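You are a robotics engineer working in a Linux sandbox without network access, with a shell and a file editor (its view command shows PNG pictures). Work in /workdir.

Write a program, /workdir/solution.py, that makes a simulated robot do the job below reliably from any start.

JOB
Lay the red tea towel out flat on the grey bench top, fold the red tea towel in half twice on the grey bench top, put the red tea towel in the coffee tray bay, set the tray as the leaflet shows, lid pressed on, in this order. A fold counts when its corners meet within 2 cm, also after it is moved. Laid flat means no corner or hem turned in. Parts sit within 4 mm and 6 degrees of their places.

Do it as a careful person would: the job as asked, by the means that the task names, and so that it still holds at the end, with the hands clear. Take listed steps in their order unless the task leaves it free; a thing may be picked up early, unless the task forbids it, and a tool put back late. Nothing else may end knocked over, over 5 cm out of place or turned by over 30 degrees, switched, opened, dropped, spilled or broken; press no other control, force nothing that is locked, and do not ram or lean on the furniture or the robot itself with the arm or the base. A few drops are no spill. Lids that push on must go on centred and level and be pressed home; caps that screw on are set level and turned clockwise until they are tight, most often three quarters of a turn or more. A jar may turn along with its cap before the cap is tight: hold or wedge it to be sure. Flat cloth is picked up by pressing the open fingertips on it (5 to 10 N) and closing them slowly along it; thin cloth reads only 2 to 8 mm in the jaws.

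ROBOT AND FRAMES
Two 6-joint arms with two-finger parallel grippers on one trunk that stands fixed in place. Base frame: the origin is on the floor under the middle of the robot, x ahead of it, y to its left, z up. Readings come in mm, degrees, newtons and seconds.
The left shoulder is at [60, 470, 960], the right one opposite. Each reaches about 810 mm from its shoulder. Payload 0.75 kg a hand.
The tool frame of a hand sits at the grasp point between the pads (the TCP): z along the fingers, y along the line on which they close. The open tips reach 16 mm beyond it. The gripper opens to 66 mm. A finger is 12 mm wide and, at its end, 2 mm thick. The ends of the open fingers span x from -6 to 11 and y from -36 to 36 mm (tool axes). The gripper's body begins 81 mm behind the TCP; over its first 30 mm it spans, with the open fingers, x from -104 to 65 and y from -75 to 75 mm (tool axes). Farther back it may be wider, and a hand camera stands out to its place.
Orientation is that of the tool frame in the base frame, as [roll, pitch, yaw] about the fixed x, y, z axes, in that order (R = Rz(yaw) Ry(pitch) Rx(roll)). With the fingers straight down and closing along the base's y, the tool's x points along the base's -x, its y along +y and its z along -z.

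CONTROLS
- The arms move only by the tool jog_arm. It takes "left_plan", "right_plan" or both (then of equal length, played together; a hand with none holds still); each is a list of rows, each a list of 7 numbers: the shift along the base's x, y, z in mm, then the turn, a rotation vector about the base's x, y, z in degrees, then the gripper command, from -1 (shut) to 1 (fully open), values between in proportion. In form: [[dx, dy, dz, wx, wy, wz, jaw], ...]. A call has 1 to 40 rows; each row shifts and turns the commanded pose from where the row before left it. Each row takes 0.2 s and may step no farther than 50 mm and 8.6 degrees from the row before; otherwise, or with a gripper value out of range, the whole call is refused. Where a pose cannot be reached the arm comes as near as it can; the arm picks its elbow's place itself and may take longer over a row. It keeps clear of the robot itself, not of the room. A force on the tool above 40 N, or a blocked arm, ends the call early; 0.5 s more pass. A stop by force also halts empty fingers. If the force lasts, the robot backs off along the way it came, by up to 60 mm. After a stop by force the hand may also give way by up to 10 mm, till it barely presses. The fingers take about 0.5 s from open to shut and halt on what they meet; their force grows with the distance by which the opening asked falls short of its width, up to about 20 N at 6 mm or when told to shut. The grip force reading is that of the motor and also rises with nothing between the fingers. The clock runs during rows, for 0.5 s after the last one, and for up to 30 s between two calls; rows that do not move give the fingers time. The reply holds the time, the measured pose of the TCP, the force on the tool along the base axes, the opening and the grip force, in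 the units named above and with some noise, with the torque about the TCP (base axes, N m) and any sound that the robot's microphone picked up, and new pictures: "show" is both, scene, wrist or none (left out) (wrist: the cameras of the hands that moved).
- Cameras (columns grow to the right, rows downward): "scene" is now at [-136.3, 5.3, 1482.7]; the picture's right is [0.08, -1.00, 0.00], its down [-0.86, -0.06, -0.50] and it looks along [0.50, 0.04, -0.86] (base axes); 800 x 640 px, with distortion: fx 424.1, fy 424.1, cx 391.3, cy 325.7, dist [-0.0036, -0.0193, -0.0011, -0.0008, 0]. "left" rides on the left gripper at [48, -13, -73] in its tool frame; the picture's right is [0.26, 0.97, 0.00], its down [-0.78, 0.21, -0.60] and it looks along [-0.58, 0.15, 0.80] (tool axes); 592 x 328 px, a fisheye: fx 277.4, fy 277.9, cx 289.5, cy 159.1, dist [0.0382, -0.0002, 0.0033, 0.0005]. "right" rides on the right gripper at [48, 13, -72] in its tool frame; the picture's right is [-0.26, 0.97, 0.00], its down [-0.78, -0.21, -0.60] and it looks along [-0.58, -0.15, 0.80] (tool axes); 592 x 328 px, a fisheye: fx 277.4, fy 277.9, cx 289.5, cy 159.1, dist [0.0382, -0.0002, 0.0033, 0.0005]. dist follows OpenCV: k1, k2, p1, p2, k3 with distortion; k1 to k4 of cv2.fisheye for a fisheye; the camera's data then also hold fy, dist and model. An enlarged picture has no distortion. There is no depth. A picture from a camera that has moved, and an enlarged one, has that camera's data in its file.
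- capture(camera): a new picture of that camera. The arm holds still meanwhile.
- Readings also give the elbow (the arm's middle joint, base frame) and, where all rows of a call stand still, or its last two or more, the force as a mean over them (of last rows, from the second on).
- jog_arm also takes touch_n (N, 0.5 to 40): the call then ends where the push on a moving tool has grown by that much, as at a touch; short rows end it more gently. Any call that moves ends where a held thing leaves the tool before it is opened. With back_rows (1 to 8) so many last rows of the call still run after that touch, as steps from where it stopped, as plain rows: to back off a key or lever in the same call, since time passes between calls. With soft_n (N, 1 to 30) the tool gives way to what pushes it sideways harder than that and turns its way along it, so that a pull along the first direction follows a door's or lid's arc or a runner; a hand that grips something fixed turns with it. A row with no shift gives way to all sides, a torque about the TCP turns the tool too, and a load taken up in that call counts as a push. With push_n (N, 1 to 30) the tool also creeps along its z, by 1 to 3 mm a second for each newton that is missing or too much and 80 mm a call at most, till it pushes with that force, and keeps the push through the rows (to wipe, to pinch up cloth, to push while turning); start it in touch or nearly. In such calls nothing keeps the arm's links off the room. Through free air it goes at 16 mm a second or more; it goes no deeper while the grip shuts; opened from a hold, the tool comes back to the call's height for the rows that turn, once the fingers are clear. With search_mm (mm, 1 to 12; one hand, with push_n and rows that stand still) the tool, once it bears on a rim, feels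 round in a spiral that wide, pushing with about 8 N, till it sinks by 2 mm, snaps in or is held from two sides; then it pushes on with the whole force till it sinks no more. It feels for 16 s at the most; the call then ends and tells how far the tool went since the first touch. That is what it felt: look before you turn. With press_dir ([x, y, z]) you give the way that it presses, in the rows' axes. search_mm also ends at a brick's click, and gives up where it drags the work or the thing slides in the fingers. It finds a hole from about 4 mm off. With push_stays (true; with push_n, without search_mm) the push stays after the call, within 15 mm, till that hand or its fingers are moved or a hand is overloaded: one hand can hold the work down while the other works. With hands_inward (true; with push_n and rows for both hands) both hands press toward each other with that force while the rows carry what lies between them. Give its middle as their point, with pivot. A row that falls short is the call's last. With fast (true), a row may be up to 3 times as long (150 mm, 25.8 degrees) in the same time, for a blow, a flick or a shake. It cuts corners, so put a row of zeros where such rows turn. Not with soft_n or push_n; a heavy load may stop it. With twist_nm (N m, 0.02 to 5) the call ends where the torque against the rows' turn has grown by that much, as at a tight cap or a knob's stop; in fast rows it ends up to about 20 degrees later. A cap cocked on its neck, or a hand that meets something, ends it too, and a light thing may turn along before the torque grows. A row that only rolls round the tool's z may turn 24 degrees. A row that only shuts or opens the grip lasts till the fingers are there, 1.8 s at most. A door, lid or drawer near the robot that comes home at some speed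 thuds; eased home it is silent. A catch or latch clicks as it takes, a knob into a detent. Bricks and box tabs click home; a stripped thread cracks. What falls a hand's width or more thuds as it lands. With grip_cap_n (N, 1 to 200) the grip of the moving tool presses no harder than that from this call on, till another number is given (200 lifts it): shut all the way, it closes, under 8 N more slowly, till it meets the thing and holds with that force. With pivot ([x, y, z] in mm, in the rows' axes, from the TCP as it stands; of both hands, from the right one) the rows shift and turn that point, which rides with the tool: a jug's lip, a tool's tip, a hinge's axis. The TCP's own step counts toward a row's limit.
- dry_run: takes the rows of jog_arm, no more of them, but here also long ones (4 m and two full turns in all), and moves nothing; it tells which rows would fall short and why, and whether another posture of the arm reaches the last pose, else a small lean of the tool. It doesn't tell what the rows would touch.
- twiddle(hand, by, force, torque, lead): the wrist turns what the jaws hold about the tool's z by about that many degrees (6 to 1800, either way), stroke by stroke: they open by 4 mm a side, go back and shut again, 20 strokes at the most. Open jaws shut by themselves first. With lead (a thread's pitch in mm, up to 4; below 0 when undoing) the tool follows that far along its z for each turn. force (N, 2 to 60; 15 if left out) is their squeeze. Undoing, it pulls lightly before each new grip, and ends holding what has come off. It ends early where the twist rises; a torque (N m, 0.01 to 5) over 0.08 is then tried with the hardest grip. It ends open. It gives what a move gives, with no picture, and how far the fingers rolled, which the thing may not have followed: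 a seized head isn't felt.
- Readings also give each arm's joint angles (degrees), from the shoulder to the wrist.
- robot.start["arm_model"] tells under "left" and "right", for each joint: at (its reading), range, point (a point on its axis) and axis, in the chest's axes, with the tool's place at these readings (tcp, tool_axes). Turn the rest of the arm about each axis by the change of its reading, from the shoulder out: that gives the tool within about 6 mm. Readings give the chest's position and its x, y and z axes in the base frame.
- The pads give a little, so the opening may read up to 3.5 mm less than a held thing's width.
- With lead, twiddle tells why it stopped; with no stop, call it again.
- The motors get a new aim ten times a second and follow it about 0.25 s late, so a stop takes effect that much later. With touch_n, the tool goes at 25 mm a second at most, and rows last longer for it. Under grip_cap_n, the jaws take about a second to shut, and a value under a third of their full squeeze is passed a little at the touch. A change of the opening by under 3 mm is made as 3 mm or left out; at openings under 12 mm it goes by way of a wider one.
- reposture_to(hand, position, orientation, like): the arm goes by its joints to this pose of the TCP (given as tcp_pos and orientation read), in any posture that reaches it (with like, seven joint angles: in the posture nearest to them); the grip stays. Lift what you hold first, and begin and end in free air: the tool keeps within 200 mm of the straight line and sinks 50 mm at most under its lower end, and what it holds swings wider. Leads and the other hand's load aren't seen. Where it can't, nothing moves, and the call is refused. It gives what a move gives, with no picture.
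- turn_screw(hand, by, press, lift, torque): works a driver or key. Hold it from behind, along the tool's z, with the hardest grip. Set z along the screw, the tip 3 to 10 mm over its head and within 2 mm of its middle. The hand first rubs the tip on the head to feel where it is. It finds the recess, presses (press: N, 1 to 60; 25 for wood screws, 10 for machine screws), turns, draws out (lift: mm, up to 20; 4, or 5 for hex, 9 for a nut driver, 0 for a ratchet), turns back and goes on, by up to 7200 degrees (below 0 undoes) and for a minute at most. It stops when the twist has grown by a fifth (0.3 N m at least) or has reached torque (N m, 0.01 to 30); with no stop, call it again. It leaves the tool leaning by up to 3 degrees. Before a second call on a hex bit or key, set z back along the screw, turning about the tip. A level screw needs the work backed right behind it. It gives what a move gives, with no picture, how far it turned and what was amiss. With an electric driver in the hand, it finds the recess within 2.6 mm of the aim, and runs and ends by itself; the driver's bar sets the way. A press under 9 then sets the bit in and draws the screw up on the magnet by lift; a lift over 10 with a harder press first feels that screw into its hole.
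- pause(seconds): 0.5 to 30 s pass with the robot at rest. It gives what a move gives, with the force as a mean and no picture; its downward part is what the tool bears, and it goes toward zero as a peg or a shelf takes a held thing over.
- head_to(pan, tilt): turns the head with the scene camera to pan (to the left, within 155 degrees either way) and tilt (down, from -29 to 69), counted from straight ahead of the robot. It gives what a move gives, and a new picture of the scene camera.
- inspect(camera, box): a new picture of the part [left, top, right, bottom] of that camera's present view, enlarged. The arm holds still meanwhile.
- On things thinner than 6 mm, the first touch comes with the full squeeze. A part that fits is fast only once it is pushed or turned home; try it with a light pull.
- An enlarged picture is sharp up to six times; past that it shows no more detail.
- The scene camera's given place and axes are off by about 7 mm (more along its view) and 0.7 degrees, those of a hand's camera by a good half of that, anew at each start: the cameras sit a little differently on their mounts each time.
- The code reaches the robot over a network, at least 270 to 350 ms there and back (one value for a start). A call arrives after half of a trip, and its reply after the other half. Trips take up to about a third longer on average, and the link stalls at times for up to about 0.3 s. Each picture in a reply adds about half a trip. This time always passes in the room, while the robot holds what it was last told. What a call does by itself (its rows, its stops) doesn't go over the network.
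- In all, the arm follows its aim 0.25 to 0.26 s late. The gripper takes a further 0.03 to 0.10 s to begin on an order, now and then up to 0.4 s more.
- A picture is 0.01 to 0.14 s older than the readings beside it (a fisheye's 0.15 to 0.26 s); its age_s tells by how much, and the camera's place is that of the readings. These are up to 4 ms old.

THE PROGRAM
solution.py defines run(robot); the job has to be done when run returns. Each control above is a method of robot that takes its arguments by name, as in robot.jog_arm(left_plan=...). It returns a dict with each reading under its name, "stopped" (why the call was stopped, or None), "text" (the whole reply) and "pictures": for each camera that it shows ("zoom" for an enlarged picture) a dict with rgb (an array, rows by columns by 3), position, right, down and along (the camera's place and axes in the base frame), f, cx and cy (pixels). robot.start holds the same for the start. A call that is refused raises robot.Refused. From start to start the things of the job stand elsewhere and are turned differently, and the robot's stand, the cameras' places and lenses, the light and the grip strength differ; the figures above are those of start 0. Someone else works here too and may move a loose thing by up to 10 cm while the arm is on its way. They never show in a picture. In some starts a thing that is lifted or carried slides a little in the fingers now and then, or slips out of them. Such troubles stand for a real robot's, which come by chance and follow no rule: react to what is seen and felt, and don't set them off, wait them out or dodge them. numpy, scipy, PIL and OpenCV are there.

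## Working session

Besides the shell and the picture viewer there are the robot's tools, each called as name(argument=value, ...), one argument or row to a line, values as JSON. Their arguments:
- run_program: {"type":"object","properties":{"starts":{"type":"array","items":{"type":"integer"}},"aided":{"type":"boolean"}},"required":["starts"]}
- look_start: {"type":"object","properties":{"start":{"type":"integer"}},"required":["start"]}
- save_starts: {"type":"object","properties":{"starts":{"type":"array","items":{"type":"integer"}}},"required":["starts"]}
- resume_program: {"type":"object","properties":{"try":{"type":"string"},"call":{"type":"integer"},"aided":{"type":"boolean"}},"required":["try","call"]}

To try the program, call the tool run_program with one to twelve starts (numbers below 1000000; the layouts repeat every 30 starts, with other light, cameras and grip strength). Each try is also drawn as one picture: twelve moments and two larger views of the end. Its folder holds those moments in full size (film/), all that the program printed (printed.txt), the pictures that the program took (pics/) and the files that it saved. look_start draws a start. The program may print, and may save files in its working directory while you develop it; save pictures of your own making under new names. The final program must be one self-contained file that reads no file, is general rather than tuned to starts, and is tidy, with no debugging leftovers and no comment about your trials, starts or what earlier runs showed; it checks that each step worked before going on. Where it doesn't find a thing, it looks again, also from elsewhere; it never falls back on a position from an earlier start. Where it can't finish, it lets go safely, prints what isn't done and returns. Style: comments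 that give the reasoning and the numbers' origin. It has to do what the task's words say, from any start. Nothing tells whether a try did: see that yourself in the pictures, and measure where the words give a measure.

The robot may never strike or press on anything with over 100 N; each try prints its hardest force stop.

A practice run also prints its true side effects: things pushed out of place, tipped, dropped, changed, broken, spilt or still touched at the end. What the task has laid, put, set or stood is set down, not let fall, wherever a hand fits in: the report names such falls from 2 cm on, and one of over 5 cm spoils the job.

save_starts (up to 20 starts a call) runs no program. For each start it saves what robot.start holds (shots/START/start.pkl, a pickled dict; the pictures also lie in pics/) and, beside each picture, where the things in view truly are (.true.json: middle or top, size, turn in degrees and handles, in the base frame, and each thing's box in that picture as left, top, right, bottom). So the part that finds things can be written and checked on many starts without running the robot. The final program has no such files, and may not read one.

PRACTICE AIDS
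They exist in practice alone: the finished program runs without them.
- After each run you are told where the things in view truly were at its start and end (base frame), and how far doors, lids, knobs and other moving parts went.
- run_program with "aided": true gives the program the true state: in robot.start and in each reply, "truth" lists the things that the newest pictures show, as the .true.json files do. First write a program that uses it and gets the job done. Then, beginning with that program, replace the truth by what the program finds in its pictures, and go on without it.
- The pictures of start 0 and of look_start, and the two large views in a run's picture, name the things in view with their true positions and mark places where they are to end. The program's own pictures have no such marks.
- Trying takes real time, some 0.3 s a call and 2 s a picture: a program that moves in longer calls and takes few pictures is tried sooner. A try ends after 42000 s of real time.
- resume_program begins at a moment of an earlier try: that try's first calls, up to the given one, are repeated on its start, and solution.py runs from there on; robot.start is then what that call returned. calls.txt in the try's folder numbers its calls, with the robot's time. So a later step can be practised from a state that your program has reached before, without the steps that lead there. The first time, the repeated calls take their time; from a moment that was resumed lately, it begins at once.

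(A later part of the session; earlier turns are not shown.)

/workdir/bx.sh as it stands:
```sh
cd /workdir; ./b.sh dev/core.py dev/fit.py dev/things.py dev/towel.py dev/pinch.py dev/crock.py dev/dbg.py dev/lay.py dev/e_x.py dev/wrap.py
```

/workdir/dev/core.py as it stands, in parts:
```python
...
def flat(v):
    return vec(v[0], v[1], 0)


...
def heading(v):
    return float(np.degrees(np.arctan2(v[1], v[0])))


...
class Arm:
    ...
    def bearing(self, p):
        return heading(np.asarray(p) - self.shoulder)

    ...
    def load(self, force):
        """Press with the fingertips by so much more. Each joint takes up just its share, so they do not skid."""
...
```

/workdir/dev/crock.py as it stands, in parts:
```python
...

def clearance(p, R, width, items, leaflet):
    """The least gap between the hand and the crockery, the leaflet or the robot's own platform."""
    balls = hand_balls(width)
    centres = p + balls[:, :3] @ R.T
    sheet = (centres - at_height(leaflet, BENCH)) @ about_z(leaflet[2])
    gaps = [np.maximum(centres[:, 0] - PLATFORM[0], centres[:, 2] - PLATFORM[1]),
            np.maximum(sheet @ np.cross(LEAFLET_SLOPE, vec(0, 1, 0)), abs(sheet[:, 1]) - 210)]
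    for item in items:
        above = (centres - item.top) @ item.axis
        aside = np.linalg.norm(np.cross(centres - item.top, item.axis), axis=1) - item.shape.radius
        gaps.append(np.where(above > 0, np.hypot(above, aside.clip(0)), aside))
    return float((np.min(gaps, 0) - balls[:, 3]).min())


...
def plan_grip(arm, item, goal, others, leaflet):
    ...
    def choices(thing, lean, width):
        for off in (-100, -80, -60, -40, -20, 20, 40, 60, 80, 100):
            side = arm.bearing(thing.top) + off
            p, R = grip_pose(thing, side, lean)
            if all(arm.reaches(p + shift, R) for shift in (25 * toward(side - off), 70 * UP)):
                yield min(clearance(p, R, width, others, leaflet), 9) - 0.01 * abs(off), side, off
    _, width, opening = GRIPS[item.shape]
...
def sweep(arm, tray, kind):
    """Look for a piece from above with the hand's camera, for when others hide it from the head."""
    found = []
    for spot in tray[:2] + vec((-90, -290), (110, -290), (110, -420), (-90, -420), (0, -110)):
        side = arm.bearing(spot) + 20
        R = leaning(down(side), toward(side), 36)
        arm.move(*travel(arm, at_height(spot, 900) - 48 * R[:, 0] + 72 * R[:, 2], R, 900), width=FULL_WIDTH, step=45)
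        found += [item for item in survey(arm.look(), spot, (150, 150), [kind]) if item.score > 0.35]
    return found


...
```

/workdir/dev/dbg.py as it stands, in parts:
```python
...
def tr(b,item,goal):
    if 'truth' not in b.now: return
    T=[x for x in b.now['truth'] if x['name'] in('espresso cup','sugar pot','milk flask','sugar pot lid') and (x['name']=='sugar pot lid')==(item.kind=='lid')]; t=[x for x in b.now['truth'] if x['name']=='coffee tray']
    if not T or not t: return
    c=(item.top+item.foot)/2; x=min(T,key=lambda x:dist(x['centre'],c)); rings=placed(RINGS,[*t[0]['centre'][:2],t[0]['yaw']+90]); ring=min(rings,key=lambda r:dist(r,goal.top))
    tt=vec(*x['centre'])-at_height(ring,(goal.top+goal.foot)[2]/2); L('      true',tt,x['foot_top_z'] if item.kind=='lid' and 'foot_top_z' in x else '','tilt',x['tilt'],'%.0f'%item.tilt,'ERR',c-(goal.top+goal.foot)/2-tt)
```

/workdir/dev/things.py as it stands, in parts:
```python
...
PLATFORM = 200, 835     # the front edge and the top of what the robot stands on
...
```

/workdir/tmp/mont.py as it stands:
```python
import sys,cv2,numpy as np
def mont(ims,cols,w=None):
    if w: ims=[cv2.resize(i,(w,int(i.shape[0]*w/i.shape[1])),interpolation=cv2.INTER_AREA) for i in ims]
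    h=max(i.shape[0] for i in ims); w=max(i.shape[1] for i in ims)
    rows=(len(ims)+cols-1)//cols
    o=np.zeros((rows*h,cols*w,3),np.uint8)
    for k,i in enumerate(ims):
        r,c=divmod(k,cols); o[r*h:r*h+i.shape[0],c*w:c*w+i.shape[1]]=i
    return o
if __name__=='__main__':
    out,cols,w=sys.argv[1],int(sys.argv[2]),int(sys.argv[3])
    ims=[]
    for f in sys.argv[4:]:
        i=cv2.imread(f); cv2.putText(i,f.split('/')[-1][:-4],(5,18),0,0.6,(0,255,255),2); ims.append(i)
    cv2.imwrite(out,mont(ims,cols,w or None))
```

```bash
cd /workdir && python3 tmp/mont.py tmp/m.png 2 700 runs/083_start9/pics/017_right.png runs/083_start9/pics/021_right.png runs/083_start9/pics/026_scene.png runs/083_start9/pics/029_zoom.png; grep -n "plan \[" runs/083_start{5,6,7,13}/log.txt | tail -30 | cut -c1-120; grep -B4 -m1 "reach" runs/083_start{5,6,7,13}/log.txt | cut -c1-160
```

```text
runs/083_start5/log.txt:6:   plan [17.6 20.  38.6 57.7]
runs/083_start5/log.txt:20:   plan [17.6 20.  19.5 57.7]
runs/083_start5/log.txt:37:   plan [17.6 20.  29.  50.3]
runs/083_start5/log.txt:51:   plan [17.6 20.  42.9 63.5]
runs/083_start5/log.txt:65:   plan [17.1 15.  -8.7 15.6]
runs/083_start5/log.txt:79:   plan [17.6 20.  26.5 70.9]
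runs/083_start5/log.txt:93:   plan [17.6 20.  32.5 62.9]
runs/083_start6/log.txt:6:   plan [17.6 20.  46.2 62.4]
runs/083_start6/log.txt:20:   plan [17.6 20.  30.4 62.4]
runs/083_start6/log.txt:37:   plan [17.6 20.  35.5 55.9]
runs/083_start6/log.txt:51:   plan [17.6 20.  51.9 68.4]
runs/083_start6/log.txt:65:   plan [17.4 15.  22.1 21.8]
runs/083_start6/log.txt:79:   plan [17.6 20.  38.6 75.8]
runs/083_start6/log.txt:98:   plan [17.4 15.   5.8 29.4]
runs/083_start7/log.txt:6:   plan [17.6 20.  30.  52.3]
runs/083_start7/log.txt:20:   plan [17.6 20.  17.1 52.3]
runs/083_start7/log.txt:37:   plan [17.6 20.  28.7 43.9]
runs/083_start7/log.txt:51:   plan [17.6 20.  32.1 57.8]
runs/083_start7/log.txt:65:   plan [17.6 20.  28.8 48.5]
runs/083_start7/log.txt:81:   plan [17.6 20.  16.8 48.5]
runs/083_start7/log.txt:95:   plan [17.6 20.  28.8 65.2]
runs/083_start13/log.txt:6:   plan [17.6 20.  43.  60.3]
runs/083_start13/log.txt:20:   plan [17.6 20.  36.1 60.3]
runs/083_start13/log.txt:37:   plan [17.6 20.  37.9 53.8]
runs/083_start13/log.txt:51:   plan [17.6 20.  48.  65.9]
runs/083_start13/log.txt:65:   plan [17.4 20.  77.  59.2]
runs/083_start13/log.txt:79:   plan [17.6 20.  29.  72.9]
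runs/083_start13/log.txt:93:   plan [17.4 15.  41.6 66.3]
runs/083_start5/log.txt-242 blue cup ===== [397.9 -92.9   0.3] wh0.72 wh0.71 bl0.62 bl0.56 mi0.53 li0.45 su0.37
runs/083_start5/log.txt-   seen 0.64 [-0.6  0.3  0.9 -1.2 -2.1]
runs/083_start5/log.txt-   plan [17.6 20.  32.5 62.9]
runs/083_start5/log.txt-   first 0.66 [-0.8 -6.6 -1.8  0.1 -1. ] [-3.6  1.3  1.8 -0.  -0.2  0.3]
runs/083_start5/log.txt:    247 right hand out of reach, approached as far as the arm can: row 2 (row 2: the arm would meet the robot's body; short by 12.0 mm a
--
runs/083_start6/log.txt-256 blue cup ===== [391.4 -40.6  -0.2] wh0.77 wh0.70 bl0.68 bl0.57 mi0.53 li0.44 su0.35
runs/083_start6/log.txt-   seen 0.71 [-0.8  0.5  1.2 -1.4 -1.1]
runs/083_start6/log.txt-   plan [17.4 15.   5.8 29.4]
runs/083_start6/log.txt-   first 0.64 [  9.2 -10.2   4.3   0.8   1.5] [-1.  -1.7  4.3  0.1 -0.1  0.2]
runs/083_start6/log.txt:    262 right hand out of reach, approached as far as the arm can: row 3 (row 3: the arm would meet the robot's body; short by 8.0 mm an
--
runs/083_start7/log.txt-172 white cup ===== [ 395.6 -153.3    0.3] wh0.70 wh0.67 bl0.63 bl0.58 mi0.57 li0.34
runs/083_start7/log.txt-   seen 0.71 [-0.  -0.6 -0.4  0.1 -0.9]
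runs/083_start7/log.txt-   plan [17.6 20.  28.8 48.5]
runs/083_start7/log.txt-   first 0.72 [-3.1  5.  -2.4  2.1  1.5] [-2.   1.1 -2.9 -0.  -0.1  0.1]
runs/083_start7/log.txt:    177 right hand out of reach, approached as far as the arm can: row 3 (row 3: the arm would meet the robot's body; short by 11.0 mm a
--
runs/083_start13/log.txt-254 blue cup ===== [416.8 -45.8  -0.5] wh0.75 bl0.68 wh0.64 mi0.54 bl0.53 li0.39 su0.33
runs/083_start13/log.txt-   seen 0.64 [ 0.2 -0.5 -0.7 -2.  -2.3]
runs/083_start13/log.txt-   plan [17.4 15.  41.6 66.3]
runs/083_start13/log.txt-   first 0.51 [-18.8 -11.   -5.    2.4   4.5] [-4.1  5.7 -3.6 -0.2 -0.2  0.2]
runs/083_start13/log.txt:    260 right hand out of reach, approached as far as the arm can: row 1 (row 1: the arm would meet the robot's body; short by 7.0 mm a
```

View /workdir/tmp/m.png

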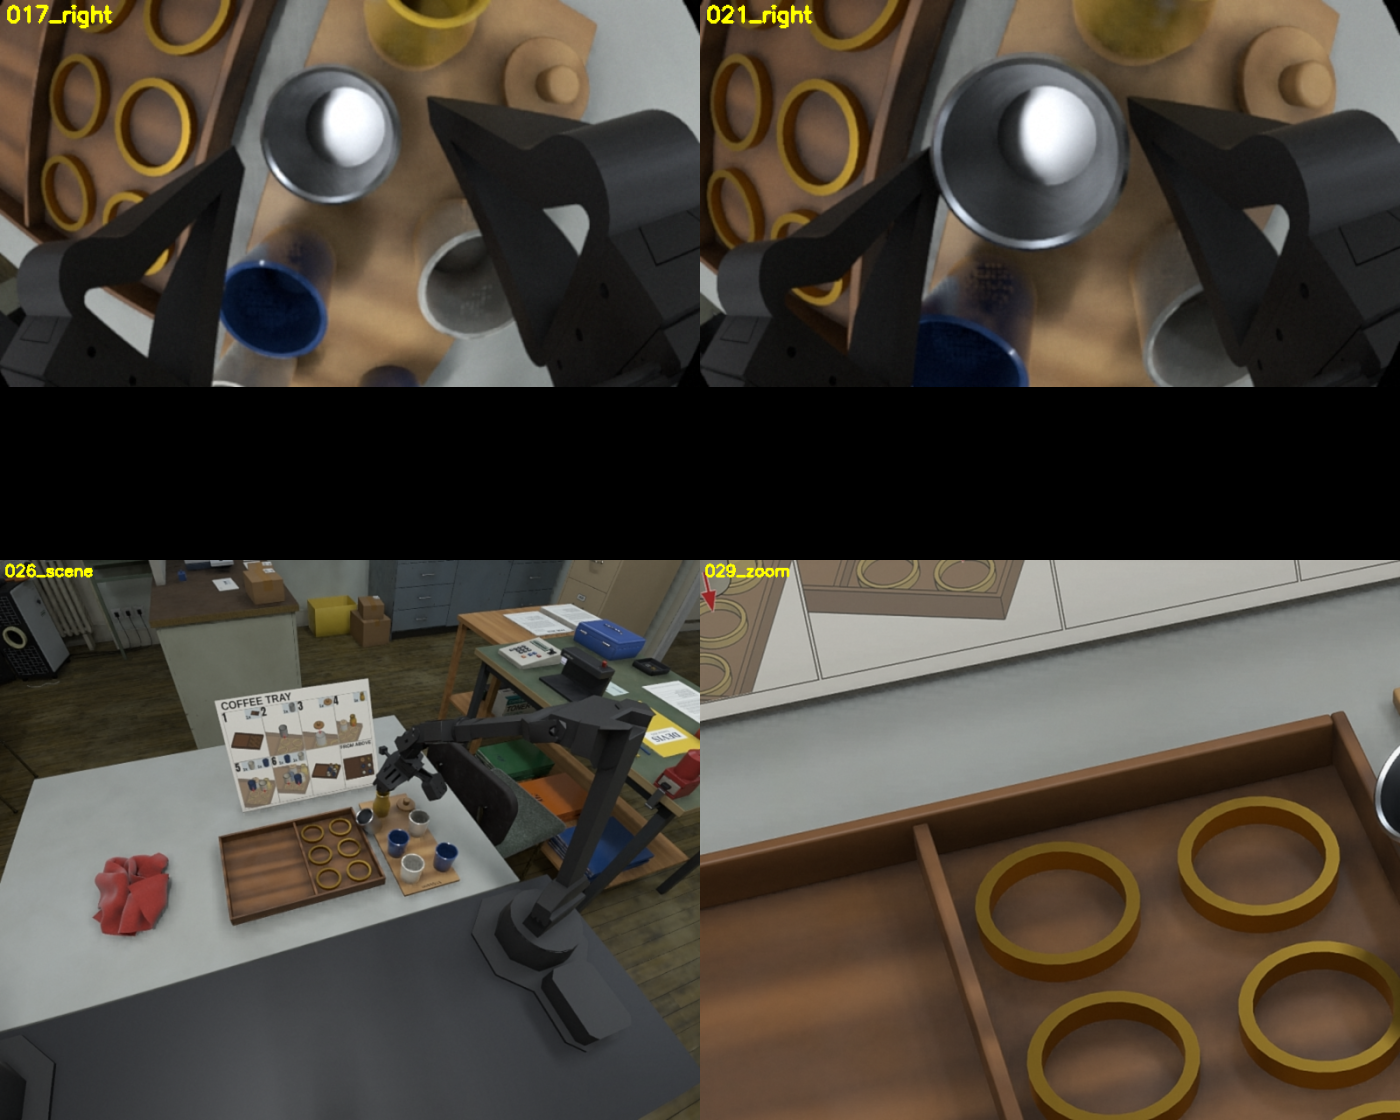

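```bash
cd /workdir && python3 - <<'EOF'
import re
s=open('dev/crock.py').read()
s=s.replace('''def clearance(p, R, width, items, leaflet):
    """The least gap between the hand and the crockery, the leaflet or the robot's own platform."""''','''def clearance(arm, p, R, width, items, leaflet):
    """The least gap between the hand and the crockery, the leaflet, or the robot's own platform and turntable."""''')
s=s.replace('''    gaps = [np.maximum(centres[:, 0] - PLATFORM[0], centres[:, 2] - PLATFORM[1]),
''','''    gaps = [np.maximum(centres[:, 0] - PLATFORM[0], centres[:, 2] - PLATFORM[1]),
            np.hypot(*(centres - arm.shoulder)[:, :2].T) - 125,
''')
s=s.replace("min(clearance(p, R, width, others, leaflet), 9)","min(clearance(arm, p, R, width, others, leaflet), 9)")
s=s.replace("side = arm.bearing(spot) + 20","side = arm.bearing(spot) + 60")
open('dev/crock.py','w').write(s)
s=open('dev/core.py').read()
s=s.replace("return heading(np.asarray(p) - self.shoulder)","return heading(flat(p) - self.shoulder)")
open('dev/core.py','w').write(s)
EOF
python3 - <<'EOF'
import json,glob,pickle
import numpy as np
for s in range(0,30):
    f=glob.glob(f'/workdir/shots/{s}/pics/*scene.true.json')
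    T=json.load(open(f[0]))
    T=T if isinstance(T,list) else T.get('things',T)
    d={x['name']:x for x in T}
    t=d.get('red tea towel'); tr=d['coffee tray']
    print(s,tr['centre'][:2], t and (t['centre'],t['size'],t.get('top_z'),t.get('lies_open')))
print(t)
EOF
```

```text
Traceback (most recent call last):
  File "<stdin>", line 9, in <module>
KeyError: 'size'
```

```bash
cd /workdir && python3 tmp/mont.py tmp/m.png 3 560 runs/083_start{9,5,13}/pics/002_scene.png $(ls runs/083_start*/pics/002_scene.png | head -3); ls -d runs/08[0-3]*
```

```text
runs/080_start15
runs/081_start11
runs/082_start15
runs/083_start1
runs/083_start12
runs/083_start13
runs/083_start4
runs/083_start5
runs/083_start6
runs/083_start7
runs/083_start9[ WARN:0@0.036] global loadsave.cpp:275 findDecoder imread_('runs/083_start13/pics/002_scene.png'): can't open/read file: check file path/integrity
Traceback (most recent call last):
  File "/workdir/tmp/mont.py", line 15, in <module>
    cv2.imwrite(out,mont(ims,cols,w or None))
                    ~~~~^^^^^^^^^^^^^^^^^^^^
  File "/workdir/tmp/mont.py", line 3, in mont
    if w: ims=[cv2.resize(i,(w,int(i.shape[0]*w/i.shape[1])),interpolation=cv2.INTER_AREA) for i in ims]
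                                   ^^^^^^^
AttributeError: 'NoneType' object has no attribute 'shape'
```

View /workdir/tmp/m.png

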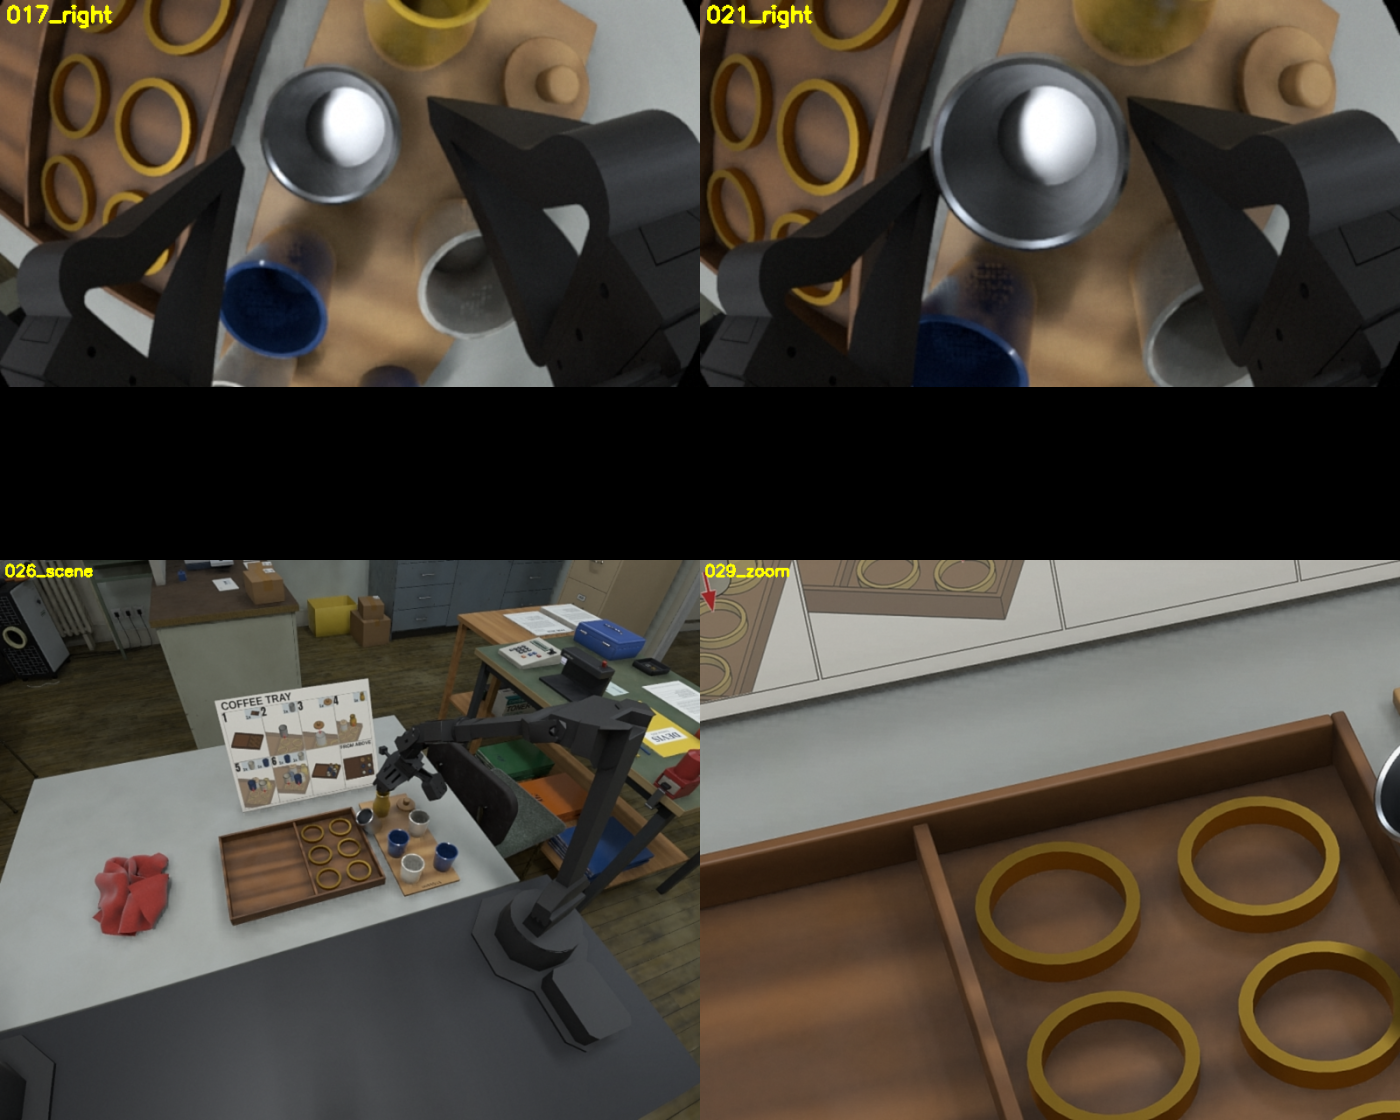

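```bash
cd /workdir && python3 - <<'EOF'
import json,glob,pickle
import numpy as np
o=[]
for s in range(0,30):
    f=glob.glob(f'/workdir/shots/{s}/pics/*scene.true.json')
    T=json.load(open(f[0]))
    T=T if isinstance(T,list) else T.get('things',T)
    d={x['name']:x for x in T}
    t=d.get('red tea towel'); tr=d['coffee tray']
    o.append('%d:%d,%d/%d,%d'%(s,*tr['centre'][:2],*(t['centre'][:2] if t else (0,0))))
print('  '.join(o))
print(t)
EOF
python3 tmp/mont.py tmp/m.png 3 560 shots/{0,3,8}/pics/000_scene.png; cat tmp/v.py
```

```text
0:445,50/454,464  1:495,-100/506,326  2:395,-100/332,327  3:445,-150/438,255  4:445,0/457,397  5:395,-100/324,334  6:395,-50/418,301  7:395,-150/429,237  8:445,-50/406,372  9:445,-100/477,296  10:445,-50/483,353  11:445,0/463,347  12:445,0/480,386  13:395,-50/395,299  14:395,0/361,406  15:445,-100/351,300  16:495,0/444,357  17:445,-50/438,380  18:445,-100/395,253  19:495,-150/464,206  20:495,-50/497,391  21:395,0/423,412  22:445,0/472,441  23:445,-100/402,314  24:395,-50/351,340  25:495,-50/525,385  26:445,-150/454,261  27:445,-50/461,323  28:395,-50/343,387  29:395,0/382,379
{'name': 'red tea towel', 'centre': [382.0, 379.0, 760.0], 'corners': [[450.0, 447.0, 757.0], [290.0, 462.0, 741.0], [289.0, 312.0, 758.0], [463.0, 334.0, 746.0]], 'top_z': 807.0, 'own_corners': [[415.0, 416.0, 746.0], [463.0, 334.0, 746.0], [392.0, 335.0, 783.0], [290.0, 462.0, 741.0]], 'lies_open': 0.26, 'box': [153, 249, 254, 332]}
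import json,glob,pickle,time,sys
src=''.join(open('/workdir/dev/'+f).read()+'\n' for f in ('core.py','fit.py','things.py')); L=print
exec(src); np.set_printoptions(precision=1,suppress=True,linewidth=170)
def load(f):
    j=json.load(open(f[:-4]+'.json')); j['rgb']=cv2.imread(f)[...,::-1]; return View(j)
def draw(v,chains,im=None,col=(0,255,0),k=1):
    im=cv2.resize(v.rgb[...,::-1].copy(),None,fx=k,fy=k,interpolation=cv2.INTER_CUBIC) if im is None else im
    for p in np.nan_to_num(v.pixel(chains).reshape(-1,2)): cv2.circle(im,tuple(int(x) for x in ((p+.5)*k-.5)*16),16,col,-1,cv2.LINE_AA,4)
    return im
def grid(ims,cols,w,out='/workdir/tmp/m.png'):
    ims=[cv2.resize(i,(w,int(w*i.shape[0]/i.shape[1])),interpolation=cv2.INTER_AREA) for i in ims]; rows=[]
    for i in range(0,len(ims),cols):
        r=ims[i:i+cols]; h=max(x.shape[0] for x in r); r=[np.pad(x,((0,h-x.shape[0]),(0,0),(0,0))) for x in r]; r+=[np.zeros((h,w,3),np.uint8)]*(cols-len(r)); rows.append(np.hstack(r))
    cv2.imwrite(out,np.vstack(rows))
SH={'espresso cup':CUP,'sugar pot':POT,'milk flask':FLASK,'sugar pot lid':LID}
```

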